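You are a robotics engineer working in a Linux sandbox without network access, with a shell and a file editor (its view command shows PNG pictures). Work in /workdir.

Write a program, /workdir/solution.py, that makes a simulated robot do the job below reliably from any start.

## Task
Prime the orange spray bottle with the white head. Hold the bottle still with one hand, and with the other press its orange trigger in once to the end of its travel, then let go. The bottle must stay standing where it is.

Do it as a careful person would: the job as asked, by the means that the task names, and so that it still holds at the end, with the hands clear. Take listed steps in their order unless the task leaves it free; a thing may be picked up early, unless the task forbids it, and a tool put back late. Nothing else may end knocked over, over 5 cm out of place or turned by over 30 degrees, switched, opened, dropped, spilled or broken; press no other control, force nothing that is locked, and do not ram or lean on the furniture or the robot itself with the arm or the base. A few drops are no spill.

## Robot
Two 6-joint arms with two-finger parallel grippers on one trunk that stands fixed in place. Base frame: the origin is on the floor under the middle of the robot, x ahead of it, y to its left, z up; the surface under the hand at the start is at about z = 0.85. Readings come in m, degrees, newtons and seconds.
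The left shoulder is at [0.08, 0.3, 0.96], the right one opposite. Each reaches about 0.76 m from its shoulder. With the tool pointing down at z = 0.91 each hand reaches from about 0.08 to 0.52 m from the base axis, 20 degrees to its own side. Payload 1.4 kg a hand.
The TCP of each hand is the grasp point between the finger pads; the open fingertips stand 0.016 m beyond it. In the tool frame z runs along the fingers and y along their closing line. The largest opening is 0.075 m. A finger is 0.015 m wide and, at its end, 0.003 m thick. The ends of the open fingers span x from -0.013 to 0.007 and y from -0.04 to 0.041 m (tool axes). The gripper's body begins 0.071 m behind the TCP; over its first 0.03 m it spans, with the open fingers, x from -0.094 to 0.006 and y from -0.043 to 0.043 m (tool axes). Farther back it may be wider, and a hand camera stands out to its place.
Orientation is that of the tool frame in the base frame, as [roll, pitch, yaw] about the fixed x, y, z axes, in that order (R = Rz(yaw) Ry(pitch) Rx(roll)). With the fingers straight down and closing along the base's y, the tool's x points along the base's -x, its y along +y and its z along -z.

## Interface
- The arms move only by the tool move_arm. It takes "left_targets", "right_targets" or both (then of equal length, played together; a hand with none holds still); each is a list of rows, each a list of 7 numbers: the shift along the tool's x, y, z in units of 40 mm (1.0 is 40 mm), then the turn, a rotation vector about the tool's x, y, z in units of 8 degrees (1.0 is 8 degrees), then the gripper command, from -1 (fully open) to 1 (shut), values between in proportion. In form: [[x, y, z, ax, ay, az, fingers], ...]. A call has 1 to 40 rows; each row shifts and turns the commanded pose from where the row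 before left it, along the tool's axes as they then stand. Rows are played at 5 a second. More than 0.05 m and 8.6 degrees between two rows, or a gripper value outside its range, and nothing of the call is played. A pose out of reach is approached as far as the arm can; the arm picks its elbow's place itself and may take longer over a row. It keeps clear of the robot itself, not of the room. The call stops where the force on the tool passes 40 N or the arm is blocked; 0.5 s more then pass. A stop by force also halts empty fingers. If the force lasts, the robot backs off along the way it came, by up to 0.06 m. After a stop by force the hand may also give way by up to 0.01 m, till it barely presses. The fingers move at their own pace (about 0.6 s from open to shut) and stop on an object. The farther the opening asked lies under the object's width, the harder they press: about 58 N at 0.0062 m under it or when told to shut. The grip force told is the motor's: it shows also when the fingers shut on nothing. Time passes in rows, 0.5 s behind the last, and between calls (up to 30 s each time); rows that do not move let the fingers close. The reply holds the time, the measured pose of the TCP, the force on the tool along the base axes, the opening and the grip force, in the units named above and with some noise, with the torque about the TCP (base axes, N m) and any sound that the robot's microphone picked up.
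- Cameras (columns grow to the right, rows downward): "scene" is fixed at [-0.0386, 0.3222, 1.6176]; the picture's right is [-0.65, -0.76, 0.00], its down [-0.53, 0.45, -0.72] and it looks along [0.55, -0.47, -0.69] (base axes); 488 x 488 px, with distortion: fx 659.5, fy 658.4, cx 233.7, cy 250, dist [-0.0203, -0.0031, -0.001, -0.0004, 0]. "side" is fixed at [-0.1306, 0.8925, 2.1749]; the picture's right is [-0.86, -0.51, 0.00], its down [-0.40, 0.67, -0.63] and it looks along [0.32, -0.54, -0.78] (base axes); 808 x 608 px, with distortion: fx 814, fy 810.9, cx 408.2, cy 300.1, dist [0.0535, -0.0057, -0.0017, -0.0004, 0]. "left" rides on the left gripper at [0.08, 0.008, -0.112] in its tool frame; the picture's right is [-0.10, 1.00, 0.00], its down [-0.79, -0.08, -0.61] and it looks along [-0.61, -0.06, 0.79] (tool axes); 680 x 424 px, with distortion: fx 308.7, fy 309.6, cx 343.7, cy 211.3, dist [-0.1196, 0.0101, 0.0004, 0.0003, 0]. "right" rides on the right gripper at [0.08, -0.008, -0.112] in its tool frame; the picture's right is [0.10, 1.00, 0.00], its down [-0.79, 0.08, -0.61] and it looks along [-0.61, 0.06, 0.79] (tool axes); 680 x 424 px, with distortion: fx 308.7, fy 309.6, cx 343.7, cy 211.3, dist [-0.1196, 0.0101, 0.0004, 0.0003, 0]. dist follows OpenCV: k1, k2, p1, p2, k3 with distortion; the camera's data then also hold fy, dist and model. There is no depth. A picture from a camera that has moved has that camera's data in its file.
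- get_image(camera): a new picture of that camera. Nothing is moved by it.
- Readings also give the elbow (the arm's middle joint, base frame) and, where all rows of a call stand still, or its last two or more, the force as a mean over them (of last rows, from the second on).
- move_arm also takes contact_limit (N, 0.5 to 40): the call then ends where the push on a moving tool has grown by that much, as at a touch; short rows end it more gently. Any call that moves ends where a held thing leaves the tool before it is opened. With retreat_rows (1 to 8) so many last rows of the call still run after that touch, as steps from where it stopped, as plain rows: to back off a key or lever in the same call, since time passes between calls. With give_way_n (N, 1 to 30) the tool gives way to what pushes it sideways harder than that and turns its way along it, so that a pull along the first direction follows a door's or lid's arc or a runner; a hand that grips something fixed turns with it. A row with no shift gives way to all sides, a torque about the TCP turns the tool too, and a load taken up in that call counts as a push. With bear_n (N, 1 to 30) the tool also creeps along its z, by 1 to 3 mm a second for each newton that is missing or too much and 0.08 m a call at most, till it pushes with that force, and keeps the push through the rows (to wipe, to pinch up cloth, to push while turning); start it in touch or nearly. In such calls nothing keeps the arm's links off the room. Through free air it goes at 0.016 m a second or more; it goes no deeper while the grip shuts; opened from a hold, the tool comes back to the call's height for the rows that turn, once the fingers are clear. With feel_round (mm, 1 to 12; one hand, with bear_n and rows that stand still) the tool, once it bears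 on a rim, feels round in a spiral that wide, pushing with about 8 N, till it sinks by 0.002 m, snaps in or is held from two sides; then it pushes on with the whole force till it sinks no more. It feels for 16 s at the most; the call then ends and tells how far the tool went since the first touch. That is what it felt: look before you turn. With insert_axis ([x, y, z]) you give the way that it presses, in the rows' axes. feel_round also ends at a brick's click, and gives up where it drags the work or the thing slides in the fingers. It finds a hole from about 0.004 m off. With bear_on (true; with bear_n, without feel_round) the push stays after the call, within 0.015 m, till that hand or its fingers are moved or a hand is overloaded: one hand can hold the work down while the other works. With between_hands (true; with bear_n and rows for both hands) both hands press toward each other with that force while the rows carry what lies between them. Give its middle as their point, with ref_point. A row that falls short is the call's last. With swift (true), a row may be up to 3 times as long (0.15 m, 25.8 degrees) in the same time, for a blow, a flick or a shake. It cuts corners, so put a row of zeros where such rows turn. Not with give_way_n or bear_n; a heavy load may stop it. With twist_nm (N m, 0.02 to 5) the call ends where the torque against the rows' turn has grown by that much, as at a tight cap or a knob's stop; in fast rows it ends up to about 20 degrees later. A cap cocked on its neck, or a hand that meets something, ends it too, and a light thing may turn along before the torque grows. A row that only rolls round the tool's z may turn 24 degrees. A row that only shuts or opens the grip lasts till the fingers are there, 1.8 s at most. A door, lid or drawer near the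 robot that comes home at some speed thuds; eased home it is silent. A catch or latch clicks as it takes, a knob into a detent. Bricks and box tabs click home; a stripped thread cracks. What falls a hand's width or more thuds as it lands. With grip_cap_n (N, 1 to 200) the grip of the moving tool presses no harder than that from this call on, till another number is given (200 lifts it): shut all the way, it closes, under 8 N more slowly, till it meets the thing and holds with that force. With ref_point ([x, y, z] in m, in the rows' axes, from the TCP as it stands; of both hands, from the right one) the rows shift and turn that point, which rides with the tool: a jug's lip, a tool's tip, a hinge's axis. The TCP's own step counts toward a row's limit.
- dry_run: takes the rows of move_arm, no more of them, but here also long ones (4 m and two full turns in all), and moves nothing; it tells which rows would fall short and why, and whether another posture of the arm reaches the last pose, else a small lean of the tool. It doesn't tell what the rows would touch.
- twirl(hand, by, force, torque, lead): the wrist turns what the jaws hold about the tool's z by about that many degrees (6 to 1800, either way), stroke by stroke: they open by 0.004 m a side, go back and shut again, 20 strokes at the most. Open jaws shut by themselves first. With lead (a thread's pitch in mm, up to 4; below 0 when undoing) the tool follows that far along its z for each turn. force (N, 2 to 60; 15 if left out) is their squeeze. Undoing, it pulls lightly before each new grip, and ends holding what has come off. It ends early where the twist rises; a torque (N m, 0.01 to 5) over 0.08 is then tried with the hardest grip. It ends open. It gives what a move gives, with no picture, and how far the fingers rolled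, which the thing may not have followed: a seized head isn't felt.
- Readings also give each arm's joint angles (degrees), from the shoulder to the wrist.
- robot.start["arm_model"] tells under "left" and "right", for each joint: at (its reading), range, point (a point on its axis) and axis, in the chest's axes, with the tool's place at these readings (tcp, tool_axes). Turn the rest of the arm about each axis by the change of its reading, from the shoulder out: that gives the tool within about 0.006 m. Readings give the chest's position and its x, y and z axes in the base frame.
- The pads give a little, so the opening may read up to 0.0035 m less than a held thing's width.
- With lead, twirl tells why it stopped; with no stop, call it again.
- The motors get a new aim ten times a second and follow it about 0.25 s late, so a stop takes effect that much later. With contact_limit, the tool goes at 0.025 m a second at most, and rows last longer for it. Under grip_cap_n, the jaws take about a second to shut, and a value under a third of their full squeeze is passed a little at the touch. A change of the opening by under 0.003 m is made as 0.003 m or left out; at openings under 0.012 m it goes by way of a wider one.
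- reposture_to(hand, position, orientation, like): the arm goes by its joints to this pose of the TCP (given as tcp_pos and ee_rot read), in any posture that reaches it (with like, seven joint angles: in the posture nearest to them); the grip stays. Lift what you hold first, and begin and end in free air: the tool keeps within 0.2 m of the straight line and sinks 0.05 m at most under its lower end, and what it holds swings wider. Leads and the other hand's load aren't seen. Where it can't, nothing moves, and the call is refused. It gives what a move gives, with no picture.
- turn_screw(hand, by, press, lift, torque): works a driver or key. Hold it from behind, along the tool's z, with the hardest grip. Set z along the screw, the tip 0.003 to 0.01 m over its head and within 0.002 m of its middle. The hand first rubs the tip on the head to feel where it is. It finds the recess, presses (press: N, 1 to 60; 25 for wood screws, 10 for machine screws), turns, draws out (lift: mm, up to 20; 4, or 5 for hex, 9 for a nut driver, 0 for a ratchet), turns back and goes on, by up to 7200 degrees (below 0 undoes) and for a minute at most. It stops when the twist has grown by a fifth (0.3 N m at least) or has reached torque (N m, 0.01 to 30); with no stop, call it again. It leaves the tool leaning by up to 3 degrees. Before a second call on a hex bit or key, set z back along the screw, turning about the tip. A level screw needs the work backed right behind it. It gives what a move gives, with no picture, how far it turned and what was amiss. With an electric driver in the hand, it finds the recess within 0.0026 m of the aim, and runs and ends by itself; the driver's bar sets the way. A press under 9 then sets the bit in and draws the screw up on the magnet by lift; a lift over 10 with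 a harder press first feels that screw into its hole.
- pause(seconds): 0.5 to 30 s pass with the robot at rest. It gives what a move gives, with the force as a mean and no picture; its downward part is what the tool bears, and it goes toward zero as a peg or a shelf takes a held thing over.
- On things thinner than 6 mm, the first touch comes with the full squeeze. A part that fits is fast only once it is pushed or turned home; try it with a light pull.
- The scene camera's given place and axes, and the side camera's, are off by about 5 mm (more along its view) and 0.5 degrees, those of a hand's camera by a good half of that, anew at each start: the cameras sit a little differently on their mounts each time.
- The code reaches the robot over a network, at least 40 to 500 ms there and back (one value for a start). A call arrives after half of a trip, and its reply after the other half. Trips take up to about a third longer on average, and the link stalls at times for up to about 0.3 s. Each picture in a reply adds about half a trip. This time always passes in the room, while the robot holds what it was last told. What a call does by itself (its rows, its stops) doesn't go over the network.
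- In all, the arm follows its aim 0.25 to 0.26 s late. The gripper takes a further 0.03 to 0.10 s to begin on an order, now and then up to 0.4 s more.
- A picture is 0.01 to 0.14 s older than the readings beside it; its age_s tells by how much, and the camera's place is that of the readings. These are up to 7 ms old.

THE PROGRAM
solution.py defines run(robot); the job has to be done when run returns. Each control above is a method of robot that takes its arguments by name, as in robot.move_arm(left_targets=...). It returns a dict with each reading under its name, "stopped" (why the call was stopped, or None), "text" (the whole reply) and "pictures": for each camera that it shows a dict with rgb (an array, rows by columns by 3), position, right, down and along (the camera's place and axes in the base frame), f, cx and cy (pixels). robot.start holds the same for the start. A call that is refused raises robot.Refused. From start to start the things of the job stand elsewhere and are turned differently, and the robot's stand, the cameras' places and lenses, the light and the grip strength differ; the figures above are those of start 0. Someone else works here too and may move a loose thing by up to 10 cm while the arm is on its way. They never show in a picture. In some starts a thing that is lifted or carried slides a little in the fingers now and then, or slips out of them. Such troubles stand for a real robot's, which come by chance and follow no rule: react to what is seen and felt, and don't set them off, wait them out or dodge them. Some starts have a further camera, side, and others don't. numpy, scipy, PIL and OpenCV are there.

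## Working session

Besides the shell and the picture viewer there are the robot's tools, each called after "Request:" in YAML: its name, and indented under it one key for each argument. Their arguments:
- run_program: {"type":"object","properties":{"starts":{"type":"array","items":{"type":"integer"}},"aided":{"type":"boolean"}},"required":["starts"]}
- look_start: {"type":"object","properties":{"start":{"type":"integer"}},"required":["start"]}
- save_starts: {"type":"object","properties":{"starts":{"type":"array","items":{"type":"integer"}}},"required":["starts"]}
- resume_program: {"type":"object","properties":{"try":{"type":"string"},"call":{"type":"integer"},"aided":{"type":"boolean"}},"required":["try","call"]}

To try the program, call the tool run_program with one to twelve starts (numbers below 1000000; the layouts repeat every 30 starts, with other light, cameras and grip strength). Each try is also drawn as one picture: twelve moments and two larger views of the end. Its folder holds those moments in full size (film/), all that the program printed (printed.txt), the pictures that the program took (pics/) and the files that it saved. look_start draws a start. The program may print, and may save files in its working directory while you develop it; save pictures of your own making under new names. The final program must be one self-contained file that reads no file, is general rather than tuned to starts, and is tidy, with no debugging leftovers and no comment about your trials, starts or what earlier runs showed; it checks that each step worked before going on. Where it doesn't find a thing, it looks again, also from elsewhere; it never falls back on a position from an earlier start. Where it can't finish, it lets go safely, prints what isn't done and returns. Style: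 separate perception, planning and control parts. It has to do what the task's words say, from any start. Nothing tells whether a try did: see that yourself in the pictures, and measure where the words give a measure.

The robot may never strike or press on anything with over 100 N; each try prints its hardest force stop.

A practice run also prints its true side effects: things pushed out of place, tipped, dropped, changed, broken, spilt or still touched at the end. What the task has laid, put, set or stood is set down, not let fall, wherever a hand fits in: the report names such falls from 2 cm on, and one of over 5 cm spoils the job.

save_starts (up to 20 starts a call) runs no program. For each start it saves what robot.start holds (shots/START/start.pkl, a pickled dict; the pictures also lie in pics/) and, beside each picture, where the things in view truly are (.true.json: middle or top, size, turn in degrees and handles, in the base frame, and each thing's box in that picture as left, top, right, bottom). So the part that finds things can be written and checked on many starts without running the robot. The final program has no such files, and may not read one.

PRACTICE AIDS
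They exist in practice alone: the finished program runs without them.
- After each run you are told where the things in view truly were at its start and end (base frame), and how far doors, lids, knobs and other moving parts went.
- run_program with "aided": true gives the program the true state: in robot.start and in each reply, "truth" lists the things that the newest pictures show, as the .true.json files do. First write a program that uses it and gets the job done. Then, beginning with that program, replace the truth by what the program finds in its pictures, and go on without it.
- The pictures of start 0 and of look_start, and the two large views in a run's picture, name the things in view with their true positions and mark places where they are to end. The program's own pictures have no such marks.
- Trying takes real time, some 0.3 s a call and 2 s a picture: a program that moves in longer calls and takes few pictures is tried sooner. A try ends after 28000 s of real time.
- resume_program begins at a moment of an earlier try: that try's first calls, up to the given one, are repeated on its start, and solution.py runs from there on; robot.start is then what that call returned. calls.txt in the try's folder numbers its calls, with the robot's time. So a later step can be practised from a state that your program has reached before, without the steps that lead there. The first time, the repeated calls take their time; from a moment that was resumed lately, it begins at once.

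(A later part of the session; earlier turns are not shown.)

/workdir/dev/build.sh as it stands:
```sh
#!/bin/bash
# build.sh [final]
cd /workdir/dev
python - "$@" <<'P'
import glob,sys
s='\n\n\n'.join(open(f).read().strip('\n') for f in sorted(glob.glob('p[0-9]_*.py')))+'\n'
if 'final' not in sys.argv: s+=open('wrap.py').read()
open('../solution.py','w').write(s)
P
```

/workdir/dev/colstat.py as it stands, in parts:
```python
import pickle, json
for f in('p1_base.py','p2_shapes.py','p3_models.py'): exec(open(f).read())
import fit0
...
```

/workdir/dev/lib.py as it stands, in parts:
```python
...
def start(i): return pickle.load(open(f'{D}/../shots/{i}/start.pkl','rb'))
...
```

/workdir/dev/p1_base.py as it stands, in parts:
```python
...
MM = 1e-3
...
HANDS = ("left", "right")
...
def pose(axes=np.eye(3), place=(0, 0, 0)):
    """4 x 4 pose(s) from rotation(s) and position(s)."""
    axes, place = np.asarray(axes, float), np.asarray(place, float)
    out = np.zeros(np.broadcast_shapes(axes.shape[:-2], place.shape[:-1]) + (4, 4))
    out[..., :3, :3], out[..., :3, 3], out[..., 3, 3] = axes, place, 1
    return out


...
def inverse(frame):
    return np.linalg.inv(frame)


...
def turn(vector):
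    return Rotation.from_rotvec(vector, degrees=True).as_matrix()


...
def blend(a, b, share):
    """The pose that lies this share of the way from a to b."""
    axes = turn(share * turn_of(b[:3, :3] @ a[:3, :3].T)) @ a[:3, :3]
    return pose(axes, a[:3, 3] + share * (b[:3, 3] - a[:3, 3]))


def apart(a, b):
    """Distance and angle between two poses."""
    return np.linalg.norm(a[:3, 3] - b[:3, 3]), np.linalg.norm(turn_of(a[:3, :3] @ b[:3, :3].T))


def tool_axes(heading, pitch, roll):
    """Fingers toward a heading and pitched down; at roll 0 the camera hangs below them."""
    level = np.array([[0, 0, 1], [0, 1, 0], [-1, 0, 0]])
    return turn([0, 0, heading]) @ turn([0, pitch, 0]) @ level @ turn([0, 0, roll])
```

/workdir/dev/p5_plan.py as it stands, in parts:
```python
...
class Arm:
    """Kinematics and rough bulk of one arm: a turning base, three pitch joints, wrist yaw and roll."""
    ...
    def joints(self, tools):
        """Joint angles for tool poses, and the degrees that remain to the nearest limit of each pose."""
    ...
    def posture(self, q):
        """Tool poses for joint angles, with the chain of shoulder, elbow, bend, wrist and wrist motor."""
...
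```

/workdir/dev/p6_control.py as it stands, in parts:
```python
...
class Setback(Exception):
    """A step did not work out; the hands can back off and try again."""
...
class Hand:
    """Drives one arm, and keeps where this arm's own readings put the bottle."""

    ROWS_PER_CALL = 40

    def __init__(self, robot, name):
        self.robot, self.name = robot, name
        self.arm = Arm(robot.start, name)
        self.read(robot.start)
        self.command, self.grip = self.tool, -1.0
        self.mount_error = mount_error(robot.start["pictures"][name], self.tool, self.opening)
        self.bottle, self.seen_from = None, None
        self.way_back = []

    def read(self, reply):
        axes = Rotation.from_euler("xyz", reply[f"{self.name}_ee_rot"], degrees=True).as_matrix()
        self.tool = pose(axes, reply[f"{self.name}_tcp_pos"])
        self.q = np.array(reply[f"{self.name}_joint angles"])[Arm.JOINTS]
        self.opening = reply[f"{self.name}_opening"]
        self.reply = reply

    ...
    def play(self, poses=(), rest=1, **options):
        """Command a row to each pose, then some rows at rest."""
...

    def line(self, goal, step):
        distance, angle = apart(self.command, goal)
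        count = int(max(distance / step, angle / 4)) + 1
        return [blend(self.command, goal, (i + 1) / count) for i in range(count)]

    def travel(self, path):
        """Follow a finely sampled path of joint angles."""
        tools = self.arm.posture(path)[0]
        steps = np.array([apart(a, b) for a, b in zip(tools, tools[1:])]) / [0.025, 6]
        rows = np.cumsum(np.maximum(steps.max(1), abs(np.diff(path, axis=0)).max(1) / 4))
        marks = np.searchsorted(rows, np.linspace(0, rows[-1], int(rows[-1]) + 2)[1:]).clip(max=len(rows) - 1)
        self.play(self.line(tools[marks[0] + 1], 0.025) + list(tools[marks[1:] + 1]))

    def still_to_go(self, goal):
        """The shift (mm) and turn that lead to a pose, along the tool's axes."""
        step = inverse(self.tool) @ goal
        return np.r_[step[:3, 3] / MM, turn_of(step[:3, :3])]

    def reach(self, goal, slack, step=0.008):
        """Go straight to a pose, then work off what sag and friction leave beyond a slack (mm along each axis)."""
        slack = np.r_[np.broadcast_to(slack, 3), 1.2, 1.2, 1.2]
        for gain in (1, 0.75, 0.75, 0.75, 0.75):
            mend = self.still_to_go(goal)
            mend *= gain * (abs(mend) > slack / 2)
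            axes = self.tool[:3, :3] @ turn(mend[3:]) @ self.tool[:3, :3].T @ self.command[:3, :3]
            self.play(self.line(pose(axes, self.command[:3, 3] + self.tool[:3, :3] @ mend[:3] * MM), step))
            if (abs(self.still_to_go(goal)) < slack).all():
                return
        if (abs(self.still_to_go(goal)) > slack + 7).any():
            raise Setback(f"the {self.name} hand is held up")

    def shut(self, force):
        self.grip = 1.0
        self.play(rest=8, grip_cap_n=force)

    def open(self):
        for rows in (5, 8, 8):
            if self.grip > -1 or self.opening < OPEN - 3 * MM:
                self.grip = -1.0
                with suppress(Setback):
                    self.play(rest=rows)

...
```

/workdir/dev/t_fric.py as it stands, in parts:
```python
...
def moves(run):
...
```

```bash
cd /workdir/dev; cat ../runs/011_start29/detail.txt | cut -c1-190 | head -70; python t_fric.py | tail -32
```

```text
      TRUTH t=0.0 ([0.576, 0.24, 0.962], -33.0, 0, -0.0)
SIGHT (array([0.578, 0.235, 0.85 ]), array([  0.4,   0.5, 147.2]))
PLAN 0.28 squeezer right hd -92 p -0 r   0 at [ 15.7   3.5 146. ] | hold hd 180 p 40 r  -0 at [ 34.1   0.  217.1]
 32.2 look right sup 0.75 like 0.66  d [-13.5 -13.  -14.5] [0.1 0.3 0.2]  sd [1.2 1.6 0.3 2.6] | hd -93 p 19 r   0 at [ 33.2 167.7 221.1]
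 37.5 look left  sup 0.96 like 0.67  d [ -4.6   8.4 -18.6] [ 3.3 -3.1  0.7]  sd [2.6 1.9 1.8 0.6] | hd-177 p 37 r   5 at [171.1  -2.6 328.1]
 37.5 look right sup 0.75 like 0.66  d [-0.1  0.5 -0. ] [ 0.2 -0.1 -0.1]  sd [0.9 1.3 0.3 1.9] | hd -92 p 19 r   0 at [ 33.  167.5 220.6]
PLAN 0.41 squeezer right hd -92 p -0 r   0 at [ 15.7   3.5 146. ] | hold hd 180 p 40 r  -0 at [ 34.1   0.  217.1]
        reach t=42.0 left 7 [ 3.3  3.1  5.2 -0.7  0.5 -0.4]
 42.0 look left  sup 0.97 like 0.67  d [ 2.  -3.3  2.4] [-0.5 -0.7 -0.1]  sd [1.6 1.1 1.  0.5] | hd 179 p 39 r  -1 at [115.2   5.5 286.2]
        reach t=45.5 left 4 [-1.  -0.5 -3.2 -0.2 -0.4  0.4]
 45.5 look left  sup 0.90 like 0.59  d [-1.  -3.   2.3] [-0.4  0.2 -0. ]  sd [1.2 0.8 0.6 0.4] | hd 179 p 41 r  -1 at [ 75.3   2.1 247.6]
        reach t=48.5 left 3 [ 1.9  0.1  1.  -0.2 -0.1 -0.4]
 48.5 look left  sup 0.89 like 0.56  d [-1.4 -0.7  1.8] [ 0.   0.1 -0. ]  sd [0.9 0.7 0.4 0.4] | hd 180 p 40 r   0 at [ 50.3   0.8 230.3]
        reach t=50.1 left (3.5, 1.5, 3.5) [-0.5 -0.2  0.6 -0.3 -0.2 -0.3]
 50.1 look left  sup 0.93 like 0.50  d [-1.  -0.7  0.5] [-0.1  0.1 -0. ]  sd [0.7 0.5 0.4 0.3] | hd 179 p 40 r  -0 at [ 35.8   0.4 216.7]
SHUT left (30,) 0.024 28.6
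 54.8 look right sup 0.82 like 0.64  d [-0.8  1.9  0.5] [ 1.  -0.2  1. ]  sd [1.1 1.5 0.3 2.2] | hd -94 p 18 r   0 at [ 37.  165.9 217. ]
      TRUTH t=57.7 ([0.576, 0.239, 0.962], -33.0, 0, -0.0)
        reach t=57.7 right 7 [-4.6 -3.5  1.6  0.2 -0.7 -0. ]
 57.7 look right sup 0.96 like 0.61  d [-1.7 -0.8  4. ] [ 1.1 -0.3 -0.3]  sd [0.8 1.1 0.4 1.4] | hd -92 p 12 r  -0 at [ 24.2 115.  168.4]
        reach t=60.2 right 7 [-0.1  0.8  0.2  0.7  0.4  0.2]
 60.2 look right sup 0.90 like 0.56  d [ 0.2  0.6 -0.3] [0.  0.  0.1]  sd [0.6 0.9 0.3 1.1] | hd -91 p 12 r  -0 at [ 18.8 111.2 179.1]
        reach t=62.5 right 4 [-3.3  3.3  2.2  0.6 -1.2  0.1]
 62.5 look right sup 0.92 like 0.49  d [ 3.8 -1.3  2.3] [-0.2 -0.  -0.8]  sd [0.5 0.8 0.4 0.8] | hd -91 p  6 r  -0 at [ 10.1  78.9 154.7]
        reach t=64.0 right 4 [ 2.7 -1.8 -0.9  0.2  0.2  0.4]
 64.0 look right sup 0.91 like 0.50  d [-0.8  0.1  0.1] [-0.2  0.  -0.2]  sd [0.6 0.8 0.5 0.7] | hd -92 p  5 r  -0 at [ 20.5  73.5 162.5]
        reach t=65.9 right 3 [-1.4  1.4 -0.9  0.1 -0.2  0.3]
 65.9 look right sup 0.86 like 0.29  d [1.1 0.  1.3] [-0.6 -0.1 -0.5]  sd [0.4 0.7 0.6 0.6] | hd -91 p  1 r  -0 at [ 14.3  47.9 143.8]
        reach t=70.7 right (2.0, 1.8, 2.5) [ 0.6  0.3 -1.1  0.1  0.5  0.4]
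 70.7 look right sup 0.83 like 0.25  d [0.4 0.1 1. ] [-0.1  0.  -0.2]  sd [0.3 0.5 0.6 0.5] | hd -92 p -0 r  -0 at [ 15.9  30.3 145.7]
        reach t=76.3 right (2.0, 1.8, 2.5) [-2.6 -0.1  0.4  0.5 -0.7  0.2]
 76.3 look right sup 0.86 like 0.20  d [0.1 0.2 1.5] [-0.2  0.  -0.2]  sd [0.3 0.4 0.5 0.5] | hd -91 p  1 r  -0 at [ 16.1  15.8 141.9]
        reach t=80.7 right (2.0, 1.8, 2.5) [ 0.   0.5 -0.6 -0.2 -0.   0.2]
 80.7 look right sup 0.87 like 0.23  d [ 0.1 -0.1  0.2] [-0.1  0.  -0. ]  sd [0.3 0.4 0.5 0.5] | hd -92 p  0 r  -0 at [ 15.5  14.9 145.9]
      TRUTH t=82.2 ([0.578, 0.244, 0.963], -32.0, 1, -0.0)
        reach t=86.5 right (2.0, 1.8, 2.5) [ 2.4  0.8 -1.   0.1  0.7  0.2]
 86.5 look right sup 0.83 like 0.23  d [ 0.4 -4.3 -0.3] [-0.6 -0.1  0.1]  sd [0.3 0.4 0.5 0.5] | hd -92 p -0 r  -0 at [ 14.5   7.  148.8]
      TRUTH t=90.2 ([0.578, 0.243, 0.963], -32.0, 1, 20.0)
SHUT right (30,) 0.0495 26.6
      TRUTH t=92.5 ([0.58, 0.243, 0.963], -32.0, 1, -0.0)
        reach t=96.9 right (4, 3, 8) [-0.3  0.6 -1.7 -0.1 -0.5 -0.2]
        reach t=102.3 right (4, 3, 8) [ 2.8 -1.2  0.8  0.   0.5 -0.1]
      TRUTH t=105.8 ([0.58, 0.243, 0.963], -33.0, 1, -0.0)
        reach t=105.8 right (4, 3, 8) [-3.  -0.3 -0.3  0.  -0.3 -0.2]
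        reach t=108.3 right 15 [ 8.2  3.7 -0.5 -0.1  0.8 -0.1]
        reach t=109.9 right 15 [-9.8 -3.6 -2.1  0.1 -0.7 -0.1]
        reach t=111.9 right 15 [ 4.4  2.4 -0.4  0.1  0.4  0.4]
      TRUTH t=113.8 ([0.58, 0.244, 0.962], -33.0, 0, -0.0)
        reach t=116.0 left (4, 3, 8) [-2.2  1.5 -3.7 -0.5 -0.6  0.5]
        reach t=117.5 left 15 [ 3.7 -1.4  0.1  0.2  0.1 -1.1]
        reach t=119.3 left 15 [ 3.7 -7.8  2.6 -0.1  0.   0.1]
        reach t=121.3 left 15 [ 0.7 -4.1 -0.2 -0.   0.   0.3]
121.3 look right sup 0.77 like 0.67  d [-4.9  1.9 -9.3] [2.  0.2 0.3]  sd [1.3 1.7 0.3 2.2] | hd -92 p 17 r  -0 at [ 31.5 169.8 217. ]
SIGHT (array([0.582, 0.239, 0.85 ]), array([  0.6,   0.5, 147.1]))
010_start14 left  half [0.16 0.66 0.44 0.49 0.26 0.26] mid [-0.02 -0.   -0.24 -0.14 -0.    0.06] sd [0.05 0.19 0.19 0.08 0.16 0.15]
010_start14 right half [0.16 0.95 0.37 0.49 0.21 0.28] mid [ 0.03  0.02 -0.24  0.01  0.09  0.12] sd [0.07 0.15 0.34 0.34 0.16 0.08]
010_start16 left  half [0.32 0.57 0.39 0.65 0.07 0.32] mid [ 0.05 -0.03 -0.14 -0.16  0.21 -0.05] sd [0.1  0.19 0.15 0.32 0.19 0.06]
010_start16 right half [0.12 0.56 0.36 0.6  0.27 0.29] mid [ 0.09 -0.1  -0.03 -0.22  0.19  0.  ] sd [0.06 0.18 0.44 0.32 0.11 0.22]
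010_start17 left  half [0.2  0.52 0.29 0.24 0.51 0.18] mid [-0.02 -0.07 -0.2   0.18 -0.16 -0.18] sd [0.07 0.13 0.24 0.26 0.17 0.2 ]
010_start17 right half [0.21 0.79 0.39 0.59 0.29 0.39] mid [ 0.02 -0.05 -0.29  0.2   0.05 -0.07] sd [0.07 0.14 0.22 0.25 0.2  0.06]
010_start18 left  half [0.23 0.54 0.38 0.41 0.42 0.28] mid [ 0.06  0.05 -0.29  0.14 -0.06  0.05] sd [0.05 0.17 0.55 0.32 0.09 0.14]
010_start18 right half [0.14 0.73 0.49 0.5  0.14 0.34] mid [-0.03 -0.1  -0.14  0.12 -0.12  0.  ] sd [0.04 0.12 0.14 0.29 0.08 0.11]
010_start19 left  half [0.22 0.69 0.45 0.54 0.3  0.3 ] mid [-0.02  0.08 -0.39  0.24 -0.02  0.09] sd [0.07 0.16 0.25 0.45 0.16 0.24]
010_start19 right half [0.18 0.77 0.3  0.47 0.25 0.27] mid [ 0.03 -0.03 -0.2  -0.04  0.34  0.09] sd [0.07 0.08 0.31 0.25 0.1  0.16]
010_start20 left  half [0.19 0.82 0.32 0.06 0.28 0.37] mid [ 0.03  0.07 -0.22  0.06  0.19 -0.09] sd [0.05 0.12 0.4  0.4  0.21 0.1 ]
010_start20 right half [0.18 0.68 0.43 0.32 0.47 0.28] mid [-0.01 -0.08  0.1  -0.2  -0.03  0.11] sd [0.05 0.13 0.15 0.28 0.11 0.42]
010_start21 left  half [0.07 0.43 0.48 0.51 0.22 0.06] mid [-0.17 -0.24  0.2  -0.18 -0.18 -0.17] sd [0.04 0.22 0.44 0.37 0.11 0.  ]
010_start21 right half [0.19 0.76 0.5  0.68 0.38 0.34] mid [-0.01 -0.03 -0.12  0.07 -0.05 -0.12] sd [0.08 0.14 0.25 0.29 0.24 0.2 ]
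010_start22 left  half [0.24 0.37 0.64 0.5  0.42 0.3 ] mid [ 0.09 -0.13 -0.06 -0.12  0.1  -0.25] sd [0.12 0.21 0.36 0.66 0.17 0.47]
010_start22 right half [0.26 1.04 0.56 0.17 0.52 0.19] mid [ 0.08 -0.03 -0.2   0.11  0.01  0.15] sd [0.08 0.32 0.61 0.55 0.1  0.5 ]
011_start23 left  half [ 0.19  0.58  0.35 -0.04  0.59  0.03] mid [-0.08  0.03 -0.14  0.29 -0.27 -0.41] sd [0.07 0.22 0.32 0.43 0.11 0.31]
011_start23 right half [0.26 0.46 0.45 0.42 0.34 0.32] mid [-0.06  0.02 -0.32  0.14 -0.07  0.14] sd [0.06 0.19 0.13 0.32 0.2  0.15]
011_start24 left  half [0.22 0.61 0.39 0.38 0.3  0.36] mid [-0.04 -0.09 -0.05  0.18  0.01 -0.04] sd [0.11 0.27 0.28 0.66 0.11 0.42]
011_start24 right half [ nan 0.87 0.44 0.49 0.17  nan] mid [  nan  0.07 -0.18  0.22 -0.26   nan] sd [ nan 0.13 0.44 0.26 0.    nan]
011_start25 left  half [0.25 0.7  0.53 0.65 0.2  0.37] mid [-0.03 -0.02 -0.19  0.14 -0.   -0.12] sd [0.04 0.15 0.2  0.21 0.17 0.15]
011_start25 right half [ nan 0.52 0.24 0.62 0.31 0.38] mid [  nan -0.07 -0.06 -0.17  0.08 -0.21] sd [ nan 0.18 0.49 0.39 0.   0.  ]
011_start26 left  half [0.27 0.8  0.36 0.02 0.7  0.03] mid [ 0.03 -0.06 -0.12  0.02 -0.08 -0.07] sd [0.08 0.3  0.46 0.55 0.11 0.53]
011_start26 right half [0.17 0.63 0.44 0.35 0.28 0.23] mid [ 0.01 -0.11  0.03 -0.16 -0.06 -0.11] sd [0.07 0.13 0.18 0.33 0.22 0.12]
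011_start27 left  half [0.2  0.44 0.58 0.48 0.24 0.34] mid [ 0.01 -0.03 -0.14  0.1   0.13  0.09] sd [0.16 0.22 0.11 0.19 0.33 0.1 ]
011_start27 right half [0.28 0.56 0.34 0.46 0.52 0.45] mid [ 0.02 -0.04 -0.2   0.16  0.02 -0.1 ] sd [0.   0.21 0.24 0.21 0.04 0.  ]
011_start28 left  half [0.23 0.94 0.38 0.44 0.23 0.42] mid [-0.   -0.17 -0.06  0.04  0.01 -0.03] sd [0.04 0.18 0.24 0.34 0.11 0.15]
011_start28 right half [0.11 0.47 0.45 0.38 0.23 0.18] mid [ 0.   -0.11 -0.06  0.01  0.21 -0.11] sd [0.06 0.28 0.22 0.2  0.   0.  ]
011_start29 left  half [0.2  0.73 0.29 0.31 0.34 0.24] mid [ 0.03 -0.04 -0.09 -0.07 -0.06  0.01] sd [0.08 0.14 0.36 0.24 0.29 0.1 ]
011_start29 right half [0.17 0.91 0.34 0.48 0.28 0.39] mid [-0.02  0.09 -0.49  0.17  0.05  0.17] sd [0.06 0.24 0.48 0.39 0.21 0.15]
```

```bash
cd /workdir/dev; cat > t3.py <<'E'
from t_fric import *
run,h,t0,t1=sys.argv[1],sys.argv[2],float(sys.argv[3]),float(sys.argv[4])
M=moves(run)[h]; s=start(int(run.split('start')[1])%30); arm=Arm(s,h); last=None
for m in M:
    if t0<=m['t']<=t1:
        T=arm.posture(m['q'])[0]; C=arm.posture(m['qc'])[0]
        print('%5.1f n%2d'%(m['t'],len(m['qs'])),'dq',m['dq'],'lag',m['qc']-m['q'],'dp',((inverse(last)@T)[:3,3]*1e3).round(1) if last is not None else '')
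    last=arm.posture(m['q'])[0]
E
python t3.py 011_start29 right 55 110
```

```text
 57.7 n10 dq [ -0.63  12.16  -3.94 -13.68  -2.72   0.65] lag [-0.22  1.05 -1.05 -0.24 -0.46  0.31] dp [ 23.7 -10.7  63.2]
 59.2 n 3 dq [-0.4   0.45 -3.15  1.79 -0.33 -0.04] lag [-0.25  1.05 -1.1   0.75 -0.55  0.24] dp [-14.6  -5.    0.8]
 60.2 n 2 dq [-0.16  0.36 -0.55  1.16 -0.43 -0.04] lag [-0.06  0.92 -1.19  1.01 -0.02  0.02] dp [ 3.7 -0.5  0.3]
 62.5 n 7 dq [  0.48   8.17  -3.4  -10.4    0.17   1.64] lag [ 0.28  1.05 -1.1  -0.44  0.27  0.38] dp [15.1 -2.9 37.7]
 64.0 n 3 dq [ 1.5  -0.09 -0.03 -1.63  2.54  0.45] lag [ 0.1   1.02 -0.63 -0.68  0.29  0.48] dp [-8.1  9.9  4.4]
 65.9 n 5 dq [ 0.17  7.8  -5.1  -7.63  0.38  1.17] lag [ 0.13  0.82 -0.44 -0.9   0.03  0.48] dp [15.5 -3.9 27.6]
 67.6 n 4 dq [ 0.74  4.27 -8.07  2.15  0.93  0.32] lag [ 0.18  0.71  0.08 -0.51  0.49  0.35] dp [-7.4  3.2 17.6]
 68.6 n 2 dq [-0.01 -0.06  0.22 -0.37 -0.02 -0.  ] lag [0.18 0.71 0.27 0.12 0.49 0.23] dp [-0.4 -0.1 -0.2]
 69.7 n 2 dq [-0.01  0.21 -0.03  0.23  0.29 -0.04] lag [0.2  0.75 0.02 0.68 0.22 0.12] dp [ 3.3 -1.   0. ]
 70.7 n 2 dq [ 0.04  0.05  0.13 -0.08  0.04  0.01] lag [0.16 0.8  0.05 0.5  0.18 0.11] dp [ 1.4  0.4 -0. ]
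 72.2 n 3 dq [ 0.23  4.76 -8.31  4.15  0.03  0.01] lag [ 0.22  0.84 -0.87  0.77  0.43  0.12] dp [ 6.   0.2 13.7]
 73.2 n 2 dq [-0.01  0.1  -0.93  0.93 -0.01 -0.  ] lag [ 0.23  0.52 -0.57  0.69  0.44  0.12] dp [-2.8 -0.3  0.6]
 74.2 n 2 dq [ 0.05  0.02 -0.04  0.22  0.15  0.01] lag [ 0.18  0.39 -0.89  0.93  0.3   0.11] dp [ 0.8  0.2 -0. ]
 75.3 n 2 dq [ 0.06  0.02 -0.25  0.54  0.06 -0.  ] lag [ 0.12  0.25 -1.11  1.    0.23  0.11] dp [0.3 0.6 0.1]
 76.3 n 2 dq [-0.04 -0.01 -0.29  0.21 -0.14  0.  ] lag [ 0.15  0.07 -0.64  0.21  0.36  0.22] dp [-1.8 -0.1  0.1]
 77.6 n 2 dq [ 0.21 -0.06  0.16 -0.41  1.11  0.06] lag [ 0.14 -0.26 -0.16 -0.5   0.18  0.32] dp [-1.1 -0.5  0.4]
 78.6 n 2 dq [-0.01 -0.01 -0.03  0.04 -0.01 -0.  ] lag [ 0.15 -0.33 -0.49 -0.1   0.2   0.33] dp [-0.2 -0.1 -0. ]
 79.6 n 2 dq [ 0.    0.1  -0.36  0.36  0.    0.  ] lag [ 0.15 -0.51 -0.46 -0.05  0.2   0.32] dp [-0.3 -0.   0.3]
 80.7 n 2 dq [ 0.02 -0.1   0.2  -0.71  0.02  0.09] lag [ 0.12 -0.52 -0.39  0.01  0.18  0.31] dp [-2.5  0.2  0.2]
 82.2 n 3 dq [ 0.14  2.73 -7.72  4.28  0.14  0.11] lag [ 0.18  1.63 -2.11  0.29  0.23  0.21] dp [-13.7   0.1   8. ]
 83.4 n 3 dq [ 0.01  2.03 -1.74 -0.09 -0.09  0.  ] lag [ 0.22  1.05 -0.9  -0.53  0.37  0.21] dp [10.6 -0.3  3.6]
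 84.4 n 2 dq [ 0.05 -0.1   0.24 -0.64  0.05  0.  ] lag [ 0.17  1.21 -0.74 -0.35  0.32  0.21] dp [-1.9  0.5  0.2]
 85.5 n 2 dq [-0.02  0.55 -0.78  0.41 -0.02  0.07] lag [ 0.2   0.95 -0.35  0.01  0.35  0.02] dp [ 2.1 -0.3  0.8]
 86.5 n 2 dq [-0.04 -0.14  0.35 -0.18 -0.14 -0.1 ] lag [ 0.23  0.79 -0.13  0.47  0.48  0.03] dp [ 0.4 -0.2 -0.4]
 90.2 n 8 dq [-0.   -0.11  0.39 -0.02  0.91 -1.43] lag [ 0.23  0.9  -0.53  0.49 -0.43  1.46] dp [ 1.8 -3.7 -0.5]
 92.5 n 5 dq [ 0.4   0.12 -0.27  0.5  -0.6   0.59] lag [-0.17  0.78 -0.25 -0.01  0.18  0.87] dp [1.1 7.4 0.6]
 93.7 n 3 dq [-0.65 -3.11  9.13 -4.8   0.04  1.18] lag [-0.14 -1.15  0.42  0.03 -0.48  0.48] dp [ 18.5  -5.6 -10.5]
 94.9 n 3 dq [ 0.06 -1.07 -0.02  0.76 -0.25  0.36] lag [-0.02 -0.79 -0.71  0.38 -0.05  0.26] dp [-10.5   2.1  -1.4]
 95.9 n 2 dq [-0.   -0.04 -0.13 -0.01  0.   -0.06] lag [ 0.01 -1.04 -0.99  0.59 -0.03 -0.26] dp [-1.6 -0.1  0.1]
 96.9 n 2 dq [ 0.05 -0.11 -1.26  1.35  0.06 -0.59] lag [-0.   -1.09 -0.59  0.26 -0.07 -0.27] dp [-6.5  0.   0.5]
 98.2 n 3 dq [-0.29 -6.05 10.9  -6.06 -0.79  0.04] lag [-0.25 -0.76  0.05 -0.29 -0.61 -0.14] dp [ -7.7   1.5 -16.7]
 99.2 n 2 dq [-0.1  -0.03  1.14 -1.4  -0.4  -0.01] lag [-0.16 -0.32 -0.25 -0.12 -0.22 -0.13] dp [ 3.4  0.1 -1. ]
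100.3 n 2 dq [-0.   -0.01  0.1   0.13 -0.   -0.17] lag [-0.15 -0.07 -0.35  0.05 -0.21 -0.06] dp [ 1.3 -0.1 -0.3]
101.3 n 2 dq [-0.03  0.04 -0.01 -0.14 -0.03  0.  ] lag [-0.12  0.11  0.02 -0.4  -0.18 -0.07] dp [-0.1 -0.3  0.1]
102.3 n 2 dq [ 0.01  0.04  0.25 -0.19  0.01  0.02] lag [-0.12  0.28 -0.26  0.07 -0.18 -0.18] dp [ 1.8  0.2 -0.2]
103.6 n 3 dq [-0.55 -2.77  7.18 -1.16 -0.13 -0.37] lag [-0.29 -1.06 -0.23 -0.03 -0.75 -0.21] dp [ 21.6  -3.6 -15.9]
104.8 n 3 dq [-0.29 -0.62 -0.21  0.13 -1.29  0.04] lag [-0.2  -0.94 -0.92  0.18 -0.34 -0.02] dp [-8.6  0.3 -1. ]
105.8 n 2 dq [ 0.01 -0.39  0.04 -0.05  0.11  0.01] lag [-0.22 -0.83 -1.25  0.29 -0.45  0.09] dp [-4.6 -0.1 -0.4]
107.2 n 4 dq [-0.54 -8.07  4.01  6.85 -0.6  -0.66] lag [-0.2  -0.56 -0.63  1.25 -0.33 -0.33] dp [-33.3  -0.1 -24.7]
108.3 n 2 dq [-0.02  0.06 -0.05  1.02 -0.08 -0.41] lag [-0.17 -0.23 -0.36  1.01 -0.2  -0.24] dp [ 4.5 -0.  -0.6]
109.9 n 5 dq [-1.24 -7.83  5.83 10.89 -2.12 -2.31] lag [-0.11 -0.59 -0.55  0.84 -0.05 -0.21] dp [  6.1  -0.5 -39.8]
```

```bash
cd /workdir/dev; cat > t_fric2.py <<'E'
from t_fric import *
runs=[os.path.basename(r) for r in sorted(glob.glob('../runs/01[01]_*')) if not r.endswith('41')]
data=[]
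for run in runs:
    mv=moves(run); s=start(int(run.split('start')[1]))
    for h in HANDS: data.append((Arm(s,h),mv[h]))
F0=np.array([.2,.65,.4,.45,.3,.3])
def ev(mode,gain,db=.25):
    out=[]
    for arm,M in data:
        fr=np.array([F0,F0]); 
        for i,m in enumerate(M):
            lag=m['qc']-m['q']
            if i and m['grip']<0 and M[i-1]['grip']<0 and len(m['qs'])<12:
                prev=M[i-1]['qc']-M[i-1]['q']; w=np.sign(m['dq'])*(abs(m['dq'])>db)
                cur=np.where(w>0,fr[0],fr[1]) if mode=='two' else fr[0]
                pred=np.where(w!=0,w*cur,lag) if mode!='old' else np.where(w!=0,prev,lag)
                if abs(m['dq']).max()>2.5:
                    A=arm.posture(m['q']+pred-lag)[0]; B=arm.posture(m['q'])[0]; out.append((inverse(A)@B)[:3,3]*1e3)
                err=(lag*w-cur)*abs(w)
                if mode=='two': fr[0]+=gain*err*(w>0); fr[1]+=gain*err*(w<0)
                else: fr[0]+=gain*err
    out=np.array(out); n=np.linalg.norm(out,axis=1); print(mode,gain,len(out),'rms',np.sqrt((out**2).mean(0)),'pct',np.percentile(n,[50,90,99,100]))
ev('old',0)
for mode in ('one','two'):
    for g in (0,.3,.5,.7,1): ev(mode,g)
E
python t_fric2.py
```

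```text
old 0 276 rms [4.48 1.39 2.1 ] pct [ 2.56  8.02 18.18 19.6 ]
one 0 276 rms [2.29 0.79 1.01] pct [1.86 4.11 6.61 8.5 ]
one 0.3 276 rms [2.09 0.76 1.02] pct [1.62 3.96 6.4  6.44]
one 0.5 276 rms [2.25 0.83 1.1 ] pct [1.71 4.5  6.72 8.05]
one 0.7 276 rms [2.46 0.92 1.2 ] pct [ 1.91  4.96  7.3  10.05]
one 1 276 rms [2.86 1.08 1.38] pct [ 2.09  5.3  11.01 12.18]
two 0 276 rms [2.29 0.79 1.01] pct [1.86 4.11 6.61 8.5 ]
two 0.3 276 rms [1.9  0.73 0.96] pct [1.53 3.53 6.1  6.75]
two 0.5 276 rms [1.97 0.77 1.02] pct [1.54 3.93 6.46 7.14]
two 0.7 276 rms [2.1  0.84 1.09] pct [1.67 4.   6.54 8.67]
two 1 276 rms [2.41 0.99 1.25] pct [ 1.84  4.22  8.59 11.54]
```

```bash
cd /workdir/dev; cat >> t_fric2.py <<'E'
print()
rows=[]
for k,(arm,M) in enumerate(data):
    for m in M[1:]:
        if m['grip']<0 and abs(m['dq'][1])>1:
            T,ch=arm.posture(m['q']); rows.append((np.hypot(*(ch[3]-ch[0])[:2]),np.sign(m['dq'][1])*(m['qc']-m['q'])[1],k,np.sign(m['dq'][1])))
rows=np.array(rows); p=np.polyfit(rows[:,0],rows[:,1],1); res=rows[:,1]-np.polyval(p,rows[:,0]); print(p,res.std(),rows[:,1].std(),'per-arm mean sd',np.std([res[rows[:,2]==k].mean() for k in range(len(data))]))
def ev2(gain,scale,mix,db=.25):
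    out=[]
    for arm,M in data:
        fr=F0.copy()
        for i,m in enumerate(M):
            lag=m['qc']-m['q']
            if i and m['grip']<0 and M[i-1]['grip']<0:
                prev=M[i-1]['qc']-M[i-1]['q']; w=np.sign(m['dq'])*(abs(m['dq'])>db)
                F=fr*scale; pred=np.where(w!=0,w*(F+mix*np.maximum(w*prev-F,0)),lag)
                if abs(m['dq']).max()>2.5 and len(m['qs'])<12:
                    A=arm.posture(m['q']+pred-lag)[0]; B=arm.posture(m['q'])[0]; out.append((inverse(A)@B)[:3,3]*1e3)
                fr+=gain*(lag*w-fr)*(abs(m['dq'])>1)
    out=np.array(out); n=np.linalg.norm(out,axis=1); print(gain,scale,mix,len(out),'rms',np.sqrt((out**2).mean(0)),'pct',np.percentile(n,[50,90,99,100]))
for g,sc,mix in [(0,1,1),(0,.8,1),(.3,1,0),(.3,1,1),(.3,.8,1),(.3,.9,1),(.3,.9,.5),(.2,1,0),(.2,1,.5)]: ev2(g,sc,mix)
E
python t_fric2.py | tail -10
```

```text
[ 1.94 -0.1 ] 0.2267086811760827 0.29297659730954667 per-arm mean sd 0.07234012501387044
0 1 1 276 rms [2.33 0.86 1.29] pct [ 1.83  4.17  8.54 11.54]
0 0.8 1 276 rms [2.36 0.86 1.2 ] pct [ 1.79  4.03  8.94 11.54]
0.3 1 0 276 rms [2.12 0.76 1.  ] pct [1.7  4.   6.3  6.84]
0.3 1 1 276 rms [2.25 0.83 1.2 ] pct [ 1.72  4.3   7.09 11.54]
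0.3 0.8 1 276 rms [2.3  0.85 1.18] pct [ 1.74  4.18  7.41 11.54]
0.3 0.9 1 276 rms [2.26 0.84 1.17] pct [ 1.71  4.21  6.9  11.54]
0.3 0.9 0.5 276 rms [2.07 0.76 1.01] pct [1.59 3.93 6.49 7.07]
0.2 1 0 276 rms [2.08 0.75 0.98] pct [1.71 3.81 6.38 6.6 ]
0.2 1 0.5 276 rms [2.04 0.75 1.03] pct [1.64 3.8  6.41 6.91]
```

```bash
cd /workdir/dev; cp p6_control.py old/p6_control_v3.py; python - <<'E'
s=open('p6_control.py').read()
s=s.replace('''    ROWS_PER_CALL = 40
''','''    ROWS_PER_CALL = 40
    FRICTION = (0.2, 0.7, 0.4, 0.45, 0.3, 0.3)    # a first guess at the degrees by which each joint trails
''')
s=s.replace('''        self.command, self.grip = self.tool, -1.0
''','''        self.command, self.grip = self.tool, -1.0
        self.friction = np.array(self.FRICTION)
''')
a=s.index('    def line(self, goal, step):'); b=s.index('    def travel(self, path):')
s=s[:a]+s[b:]
s=s.replace("self.play(self.line(tools[marks[0] + 1], 0.025) + list(tools[marks[1:] + 1]))","self.play([*line(self.command, tools[marks[0] + 1], 0.025), *tools[marks[1:] + 1]])")
a=s.index('    def reach(self, goal'); b=s.index('    def shut(')
s=s[:a]+'''    def lag(self):
        """The degrees by which each joint stands short of its command."""
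        commanded, reached = self.arm.joints(np.array([self.command, self.tool]))[0]
        return commanded - reached

    def slide(self, goal, step):
        """Go straight to a pose, with each joint's command leading by as much as friction holds it back."""
        path = self.arm.joints(line(self.tool, goal, step))[0]
        miss = path[-1] - self.arm.joints(self.tool)[0]
        way, running, creeping = np.sign(miss), abs(miss) > 1, abs(miss) > 0.15
        unstick = np.maximum(0.8 * self.friction, way * self.lag())
        lead = np.select([running, creeping], [way * self.friction, way * unstick], self.lag())
        self.play(self.arm.posture(path + lead)[0])
        self.friction += 0.3 * running * (np.clip(way * self.lag(), 0, 1.3) - self.friction)

    def reach(self, goal, slack, step=0.008):
        """Go to a pose, and mend what is left beyond a slack (mm along each of the tool's axes)."""
        slack = np.r_[np.broadcast_to(slack, 3), 1.2, 1.2, 1.2]
        for gain in (1, 0.85, 0.85, 0.85, 0.85):
            mend = self.still_to_go(goal)
            mend *= gain * (abs(mend) > slack / 2)
            self.slide(self.tool @ pose(turn(mend[3:]), mend[:3] * MM), step)
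            if (abs(self.still_to_go(goal)) < slack).all():
                return
        if (abs(self.still_to_go(goal)) > slack + 7).any():
            raise Setback(f"the {self.name} hand is held up")

'''+s[b:]
open('p6_control.py','w').write(s)
s=open('p1_base.py').read()
s=s.replace('''def tool_axes(''','''def line(a, b, step):
    """Poses that lead straight from a to b, at most a step and a few degrees apart."""
    distance, angle = apart(a, b)
    count = int(max(distance / step, angle / 4)) + 1
    return np.array([blend(a, b, (i + 1) / count) for i in range(count)])


def tool_axes(''')
open('p1_base.py','w').write(s)
E
./build.sh; python -c "
from lib import *
a=Arm(start(0),'left'); print(a.limits.T)"
```

```text
[[-148.  -88.    2.  -88.    2. -118.]
 [ 173.  118.  175.   88.  178.  118.]]
```

Request:
run_program:
  starts: [29,24,4,14]
  aided: true

```text
start 29: the program ran to its end; ended at 107 s after 58 calls; force stops 0; side effects: none; picture: runs/012_start29/film.png
truly, at the start (base frame, m): bike degreaser bottle middle [0.576, 0.24, 0.962], turned -33.0 degrees; bike degreaser bottle trigger middle [0.55, 0.256, 1.03], turned to -0.0 degrees (shut 0.0, open 20.0); microfibre cloth middle [0.53, -0.562, 0.853], its own corners [[0.42, -0.467, 0.854], [0.435, -0.669, 0.853], [0.639, -0.657, 0.855], [0.626, -0.452, 0.856]], 100% lying open; nail brush middle [0.67, -0.42, 0.867], turned -5.0 degrees; lock ring middle [0.7, -0.33, 0.9], turned -90.0 degrees; wiring harness middle [0.695, 0.239, 0.857], turned 163.0 degrees; yellow-ringed harness brake connector middle [0.707, 0.228, 0.864], turned -121.0 degrees; yellow harness brake connector middle [0.699, 0.189, 0.865], turned -60.0 degrees; blue-ringed harness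 throttle connector middle [0.709, 0.203, 0.868], turned -80.0 degrees; green harness display connector middle [0.72, 0.201, 0.876], turned -59.0 degrees; harness branch middle [0.729, 0.249, 0.869]; harness branch middle [0.732, 0.244, 0.865]; harness branch middle [0.733, 0.247, 0.858]; harness branch middle [0.739, 0.24, 0.859]; harness cable middle [0.74, 0.219, 0.859]
truly, at the end (base frame, m): bike degreaser bottle middle [0.576, 0.239, 0.962], turned -33.0 degrees; bike degreaser bottle trigger middle [0.551, 0.256, 1.03], turned to -0.0 degrees (shut 0.0, open 20.0); microfibre cloth middle [0.53, -0.562, 0.853], its own corners [[0.42, -0.467, 0.854], [0.435, -0.669, 0.853], [0.639, -0.657, 0.855], [0.626, -0.452, 0.856]], 100% lying open; nail brush middle [0.67, -0.42, 0.867], turned -5.0 degrees; lock ring middle [0.7, -0.33, 0.9], turned -90.0 degrees; wiring harness middle [0.695, 0.239, 0.857], turned 163.0 degrees; yellow-ringed harness brake connector middle [0.707, 0.228, 0.864], turned -121.0 degrees; yellow harness brake connector middle [0.699, 0.189, 0.865], turned -60.0 degrees; blue-ringed harness throttle connector middle [0.709, 0.203, 0.868], turned -80.0 degrees; harness branch middle [0.729, 0.249, 0.869]; green harness display connector middle [0.72, 0.201, 0.876], turned -59.0 degrees
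truly, parts that move: bike degreaser bottle trigger turns from 0 (shut) to 20 (open) degrees: -0 at the start, -0 to 20 on the way, -0 at the end; right brake handle turns from 0 (shut) to 22 (open) degrees: -0 at the start, -0 to -0 on the way, -0 at the end; left brake handle turns from 0 (shut) to 22 (open) degrees: -0 at the start, -0 to -0 on the way, -0 at the end; right barrel adjuster turns from 0 (shut) to 1800 (open) degrees: 0 at the start, 0 to 0 on the way, 0 at the end
SHUT left 30 0.024 ; SHUT right 30 0.0515 click; seen 20.0; The bottle is primed.
cpu 30, t 105, min support 0.75

start 24: the program ran to its end; ended at 121 s after 52 calls; force stops 0; side effects: none; picture: runs/012_start24/film.png
truly, at the start (base frame, m): bike degreaser bottle middle [0.56, 0.257, 0.962], turned 49.0 degrees; bike degreaser bottle trigger middle [0.54, 0.234, 1.03], turned to -0.0 degrees (shut 0.0, open 20.0); microfibre cloth middle [0.53, -0.512, 0.853], its own corners [[0.42, -0.417, 0.854], [0.435, -0.619, 0.853], [0.639, -0.607, 0.855], [0.626, -0.402, 0.856]], 100% lying open; nail brush middle [0.67, -0.37, 0.867], turned -5.0 degrees; wiring harness middle [0.695, 0.289, 0.857], turned 163.0 degrees; lock ring middle [0.7, -0.28, 0.9], turned -90.0 degrees; yellow harness brake connector middle [0.699, 0.239, 0.865], turned -60.0 degrees; yellow-ringed harness brake connector middle [0.707, 0.278, 0.864], turned -121.0 degrees; blue-ringed harness throttle connector middle [0.709, 0.253, 0.868], turned -80.0 degrees; green harness display connector middle [0.72, 0.251, 0.876], turned -59.0 degrees; harness branch middle [0.729, 0.299, 0.869]; harness branch middle [0.732, 0.294, 0.865]; harness branch middle [0.733, 0.297, 0.858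]; harness branch middle [0.739, 0.29, 0.859]; harness cable middle [0.74, 0.269, 0.859]; harness main connector middle [0.744, 0.238, 0.856], turned 56.0 degrees
truly, at the end (base frame, m): bike degreaser bottle middle [0.56, 0.257, 0.962], turned 49.0 degrees; bike degreaser bottle trigger middle [0.539, 0.234, 1.03], turned to -0.0 degrees (shut 0.0, open 20.0); microfibre cloth middle [0.53, -0.512, 0.853], its own corners [[0.42, -0.417, 0.854], [0.435, -0.619, 0.853], [0.639, -0.607, 0.855], [0.626, -0.402, 0.856]], 100% lying open; nail brush middle [0.67, -0.37, 0.867], turned -5.0 degrees; lock ring middle [0.7, -0.28, 0.9], turned -90.0 degrees; wiring harness middle [0.695, 0.289, 0.857], turned 163.0 degrees; yellow-ringed harness brake connector middle [0.707, 0.278, 0.864], turned -121.0 degrees; yellow harness brake connector middle [0.699, 0.239, 0.865], turned -60.0 degrees; blue-ringed harness throttle connector middle [0.709, 0.253, 0.868], turned -80.0 degrees; green harness display connector middle [0.72, 0.251, 0.876], turned -59.0 degrees; harness branch middle [0.729, 0.299, 0.869]; harness branch middle [0.732, 0.294, 0.865]; harness branch middle [0.733, 0.297, 0.858]; harness branch middle [0.739, 0.29, 0.859]; harness cable middle [0.74, 0.269, 0.859]
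truly, parts that move: bike degreaser bottle trigger turns from 0 (shut) to 20 (open) degrees: -0 at the start, -0 to 20 on the way, -0 at the end; right brake handle turns from 0 (shut) to 22 (open) degrees: -0 at the start, -0 to -0 on the way, -0 at the end; left brake handle turns from 0 (shut) to 22 (open) degrees: -0 at the start, -0 to -0 on the way, -0 at the end; right barrel adjuster turns from 0 (shut) to 1800 (open) degrees: 0 at the start, 0 to 0 on the way, 0 at the end
SHUT right 30 0.0239 ; SHUT left 30 0.0499 click; seen 20.0; The bottle is primed.
cpu 33, t 118, min support 0.86

start 4: the program ran to its end; ended at 105 s after 49 calls; force stops 0; side effects: none; picture: runs/012_start4/film.png
truly, at the start (base frame, m): bike degreaser bottle middle [0.495, -0.041, 0.962], turned -27.0 degrees; bike degreaser bottle trigger middle [0.468, -0.027, 1.03], turned to -0.0 degrees (shut 0.0, open 20.0); microfibre cloth middle [0.53, -0.512, 0.853], its own corners [[0.42, -0.417, 0.854], [0.435, -0.619, 0.853], [0.639, -0.607, 0.855], [0.626, -0.402, 0.856]], 100% lying open; nail brush middle [0.67, -0.37, 0.867], turned -5.0 degrees; wiring harness middle [0.695, 0.289, 0.857], turned 163.0 degrees; lock ring middle [0.7, -0.28, 0.9], turned -90.0 degrees; yellow harness brake connector middle [0.699, 0.239, 0.865], turned -60.0 degrees; yellow-ringed harness brake connector middle [0.707, 0.278, 0.864], turned -121.0 degrees; blue-ringed harness throttle connector middle [0.709, 0.253, 0.868], turned -80.0 degrees; green harness display connector middle [0.72, 0.251, 0.876], turned -59.0 degrees; harness branch middle [0.729, 0.299, 0.869]; harness branch middle [0.732, 0.294, 0.865]; harness branch middle [0.733, 0.297, 0.858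]; harness branch middle [0.739, 0.29, 0.859]; harness cable middle [0.74, 0.269, 0.859]; harness main connector middle [0.744, 0.238, 0.856], turned 56.0 degrees
truly, at the end (base frame, m): bike degreaser bottle middle [0.496, -0.042, 0.962], turned -28.0 degrees; bike degreaser bottle trigger middle [0.469, -0.027, 1.03], turned to -0.0 degrees (shut 0.0, open 20.0); microfibre cloth middle [0.53, -0.512, 0.853], its own corners [[0.42, -0.417, 0.854], [0.435, -0.619, 0.853], [0.639, -0.607, 0.855], [0.626, -0.402, 0.856]], 100% lying open; nail brush middle [0.67, -0.37, 0.867], turned -5.0 degrees; lock ring middle [0.7, -0.28, 0.9], turned -90.0 degrees; wiring harness middle [0.695, 0.289, 0.857], turned 163.0 degrees; yellow-ringed harness brake connector middle [0.707, 0.278, 0.864], turned -121.0 degrees; yellow harness brake connector middle [0.699, 0.239, 0.865], turned -60.0 degrees; blue-ringed harness throttle connector middle [0.709, 0.253, 0.868], turned -80.0 degrees; green harness display connector middle [0.72, 0.251, 0.876], turned -59.0 degrees; harness branch middle [0.729, 0.299, 0.869]; harness branch middle [0.732, 0.294, 0.865]; harness branch middle [0.733, 0.297, 0.858]; harness branch middle [0.739, 0.29, 0.859]
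truly, parts that move: bike degreaser bottle trigger turns from 0 (shut) to 20 (open) degrees: -0 at the start, -0 to 20 on the way, -0 at the end; left brake handle turns from 0 (shut) to 22 (open) degrees: -0 at the start, -0 to -0 on the way, -0 at the end; right brake handle turns from 0 (shut) to 22 (open) degrees: -0 at the start, -0 to -0 on the way, -0 at the end; left barrel adjuster turns from 0 (shut) to 1800 (open) degrees: 0 at the start, 0 to 0 on the way, 0 at the end
SHUT left 30 0.024 ; SHUT right 30 0.0511 click; seen 20.0; The bottle is primed.
cpu 34, t 103, min support 0.83

start 14: the program ran to its end; ended at 97 s after 51 calls; force stops 0; side effects: none; picture: runs/012_start14/film.png
truly, at the start (base frame, m): bike degreaser bottle middle [0.621, 0.189, 0.962], turned -121.0 degrees; bike degreaser bottle trigger middle [0.637, 0.215, 1.03], turned to -0.0 degrees (shut 0.0, open 20.0); microfibre cloth middle [0.53, -0.462, 0.853], its own corners [[0.42, -0.367, 0.854], [0.435, -0.569, 0.853], [0.639, -0.557, 0.855], [0.626, -0.352, 0.856]], 100% lying open; nail brush middle [0.67, -0.32, 0.867], turned -5.0 degrees; yellow harness brake connector middle [0.699, 0.289, 0.865], turned -60.0 degrees; wiring harness middle [0.695, 0.339, 0.857], turned 163.0 degrees; yellow-ringed harness brake connector middle [0.707, 0.328, 0.864], turned -121.0 degrees; blue-ringed harness throttle connector middle [0.709, 0.303, 0.868], turned -80.0 degrees; lock ring middle [0.7, -0.23, 0.9], turned -90.0 degrees; green harness display connector middle [0.72, 0.301, 0.876], turned -59.0 degrees; harness branch middle [0.729, 0.349, 0.869]; harness branch middle [0.732, 0.344, 0.865]; harness branch middle [0.733, 0.347, 0.858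]; harness cable middle [0.74, 0.319, 0.859]; harness branch middle [0.739, 0.34, 0.859]; harness main connector middle [0.744, 0.288, 0.856], turned 56.0 degrees
truly, at the end (base frame, m): bike degreaser bottle middle [0.622, 0.189, 0.962], turned -121.0 degrees; bike degreaser bottle trigger middle [0.638, 0.216, 1.03], turned to -0.0 degrees (shut 0.0, open 20.0); microfibre cloth middle [0.53, -0.462, 0.853], its own corners [[0.42, -0.367, 0.854], [0.435, -0.569, 0.853], [0.639, -0.557, 0.855], [0.626, -0.352, 0.856]], 100% lying open; nail brush middle [0.67, -0.32, 0.867], turned -5.0 degrees; wiring harness middle [0.695, 0.339, 0.857], turned 163.0 degrees; yellow harness brake connector middle [0.699, 0.289, 0.865], turned -60.0 degrees; yellow-ringed harness brake connector middle [0.707, 0.328, 0.864], turned -121.0 degrees; blue-ringed harness throttle connector middle [0.709, 0.303, 0.868], turned -80.0 degrees; lock ring middle [0.7, -0.23, 0.9], turned -90.0 degrees; green harness display connector middle [0.72, 0.301, 0.876], turned -59.0 degrees; harness branch middle [0.729, 0.349, 0.869]; harness branch middle [0.732, 0.344, 0.865]; harness branch middle [0.733, 0.347, 0.858]; harness branch middle [0.739, 0.34, 0.859]; harness cable middle [0.74, 0.319, 0.859]; sponge middle [0.63, -0.63, 0.866]
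truly, parts that move: bike degreaser bottle trigger turns from 0 (shut) to 20 (open) degrees: -0 at the start, -0 to 20 on the way, -0 at the end; right brake handle turns from 0 (shut) to 22 (open) degrees: -0 at the start, -0 to -0 on the way, -0 at the end; right barrel adjuster turns from 0 (shut) to 1800 (open) degrees: 0 at the start, 0 to 0 on the way, 0 at the end; left brake handle turns from 0 (shut) to 22 (open) degrees: -0 at the start, -0 to -0 on the way, -0 at the end; left barrel adjuster turns from 0 (shut) to 1800 (open) degrees: 0 at the start, 0 to 0 on the way, 0 at the end
SHUT right 30 0.0239 ; SHUT left 30 0.0504 click; seen 19.0; The bottle is primed.
cpu 28, t 96, min support 0.78
```

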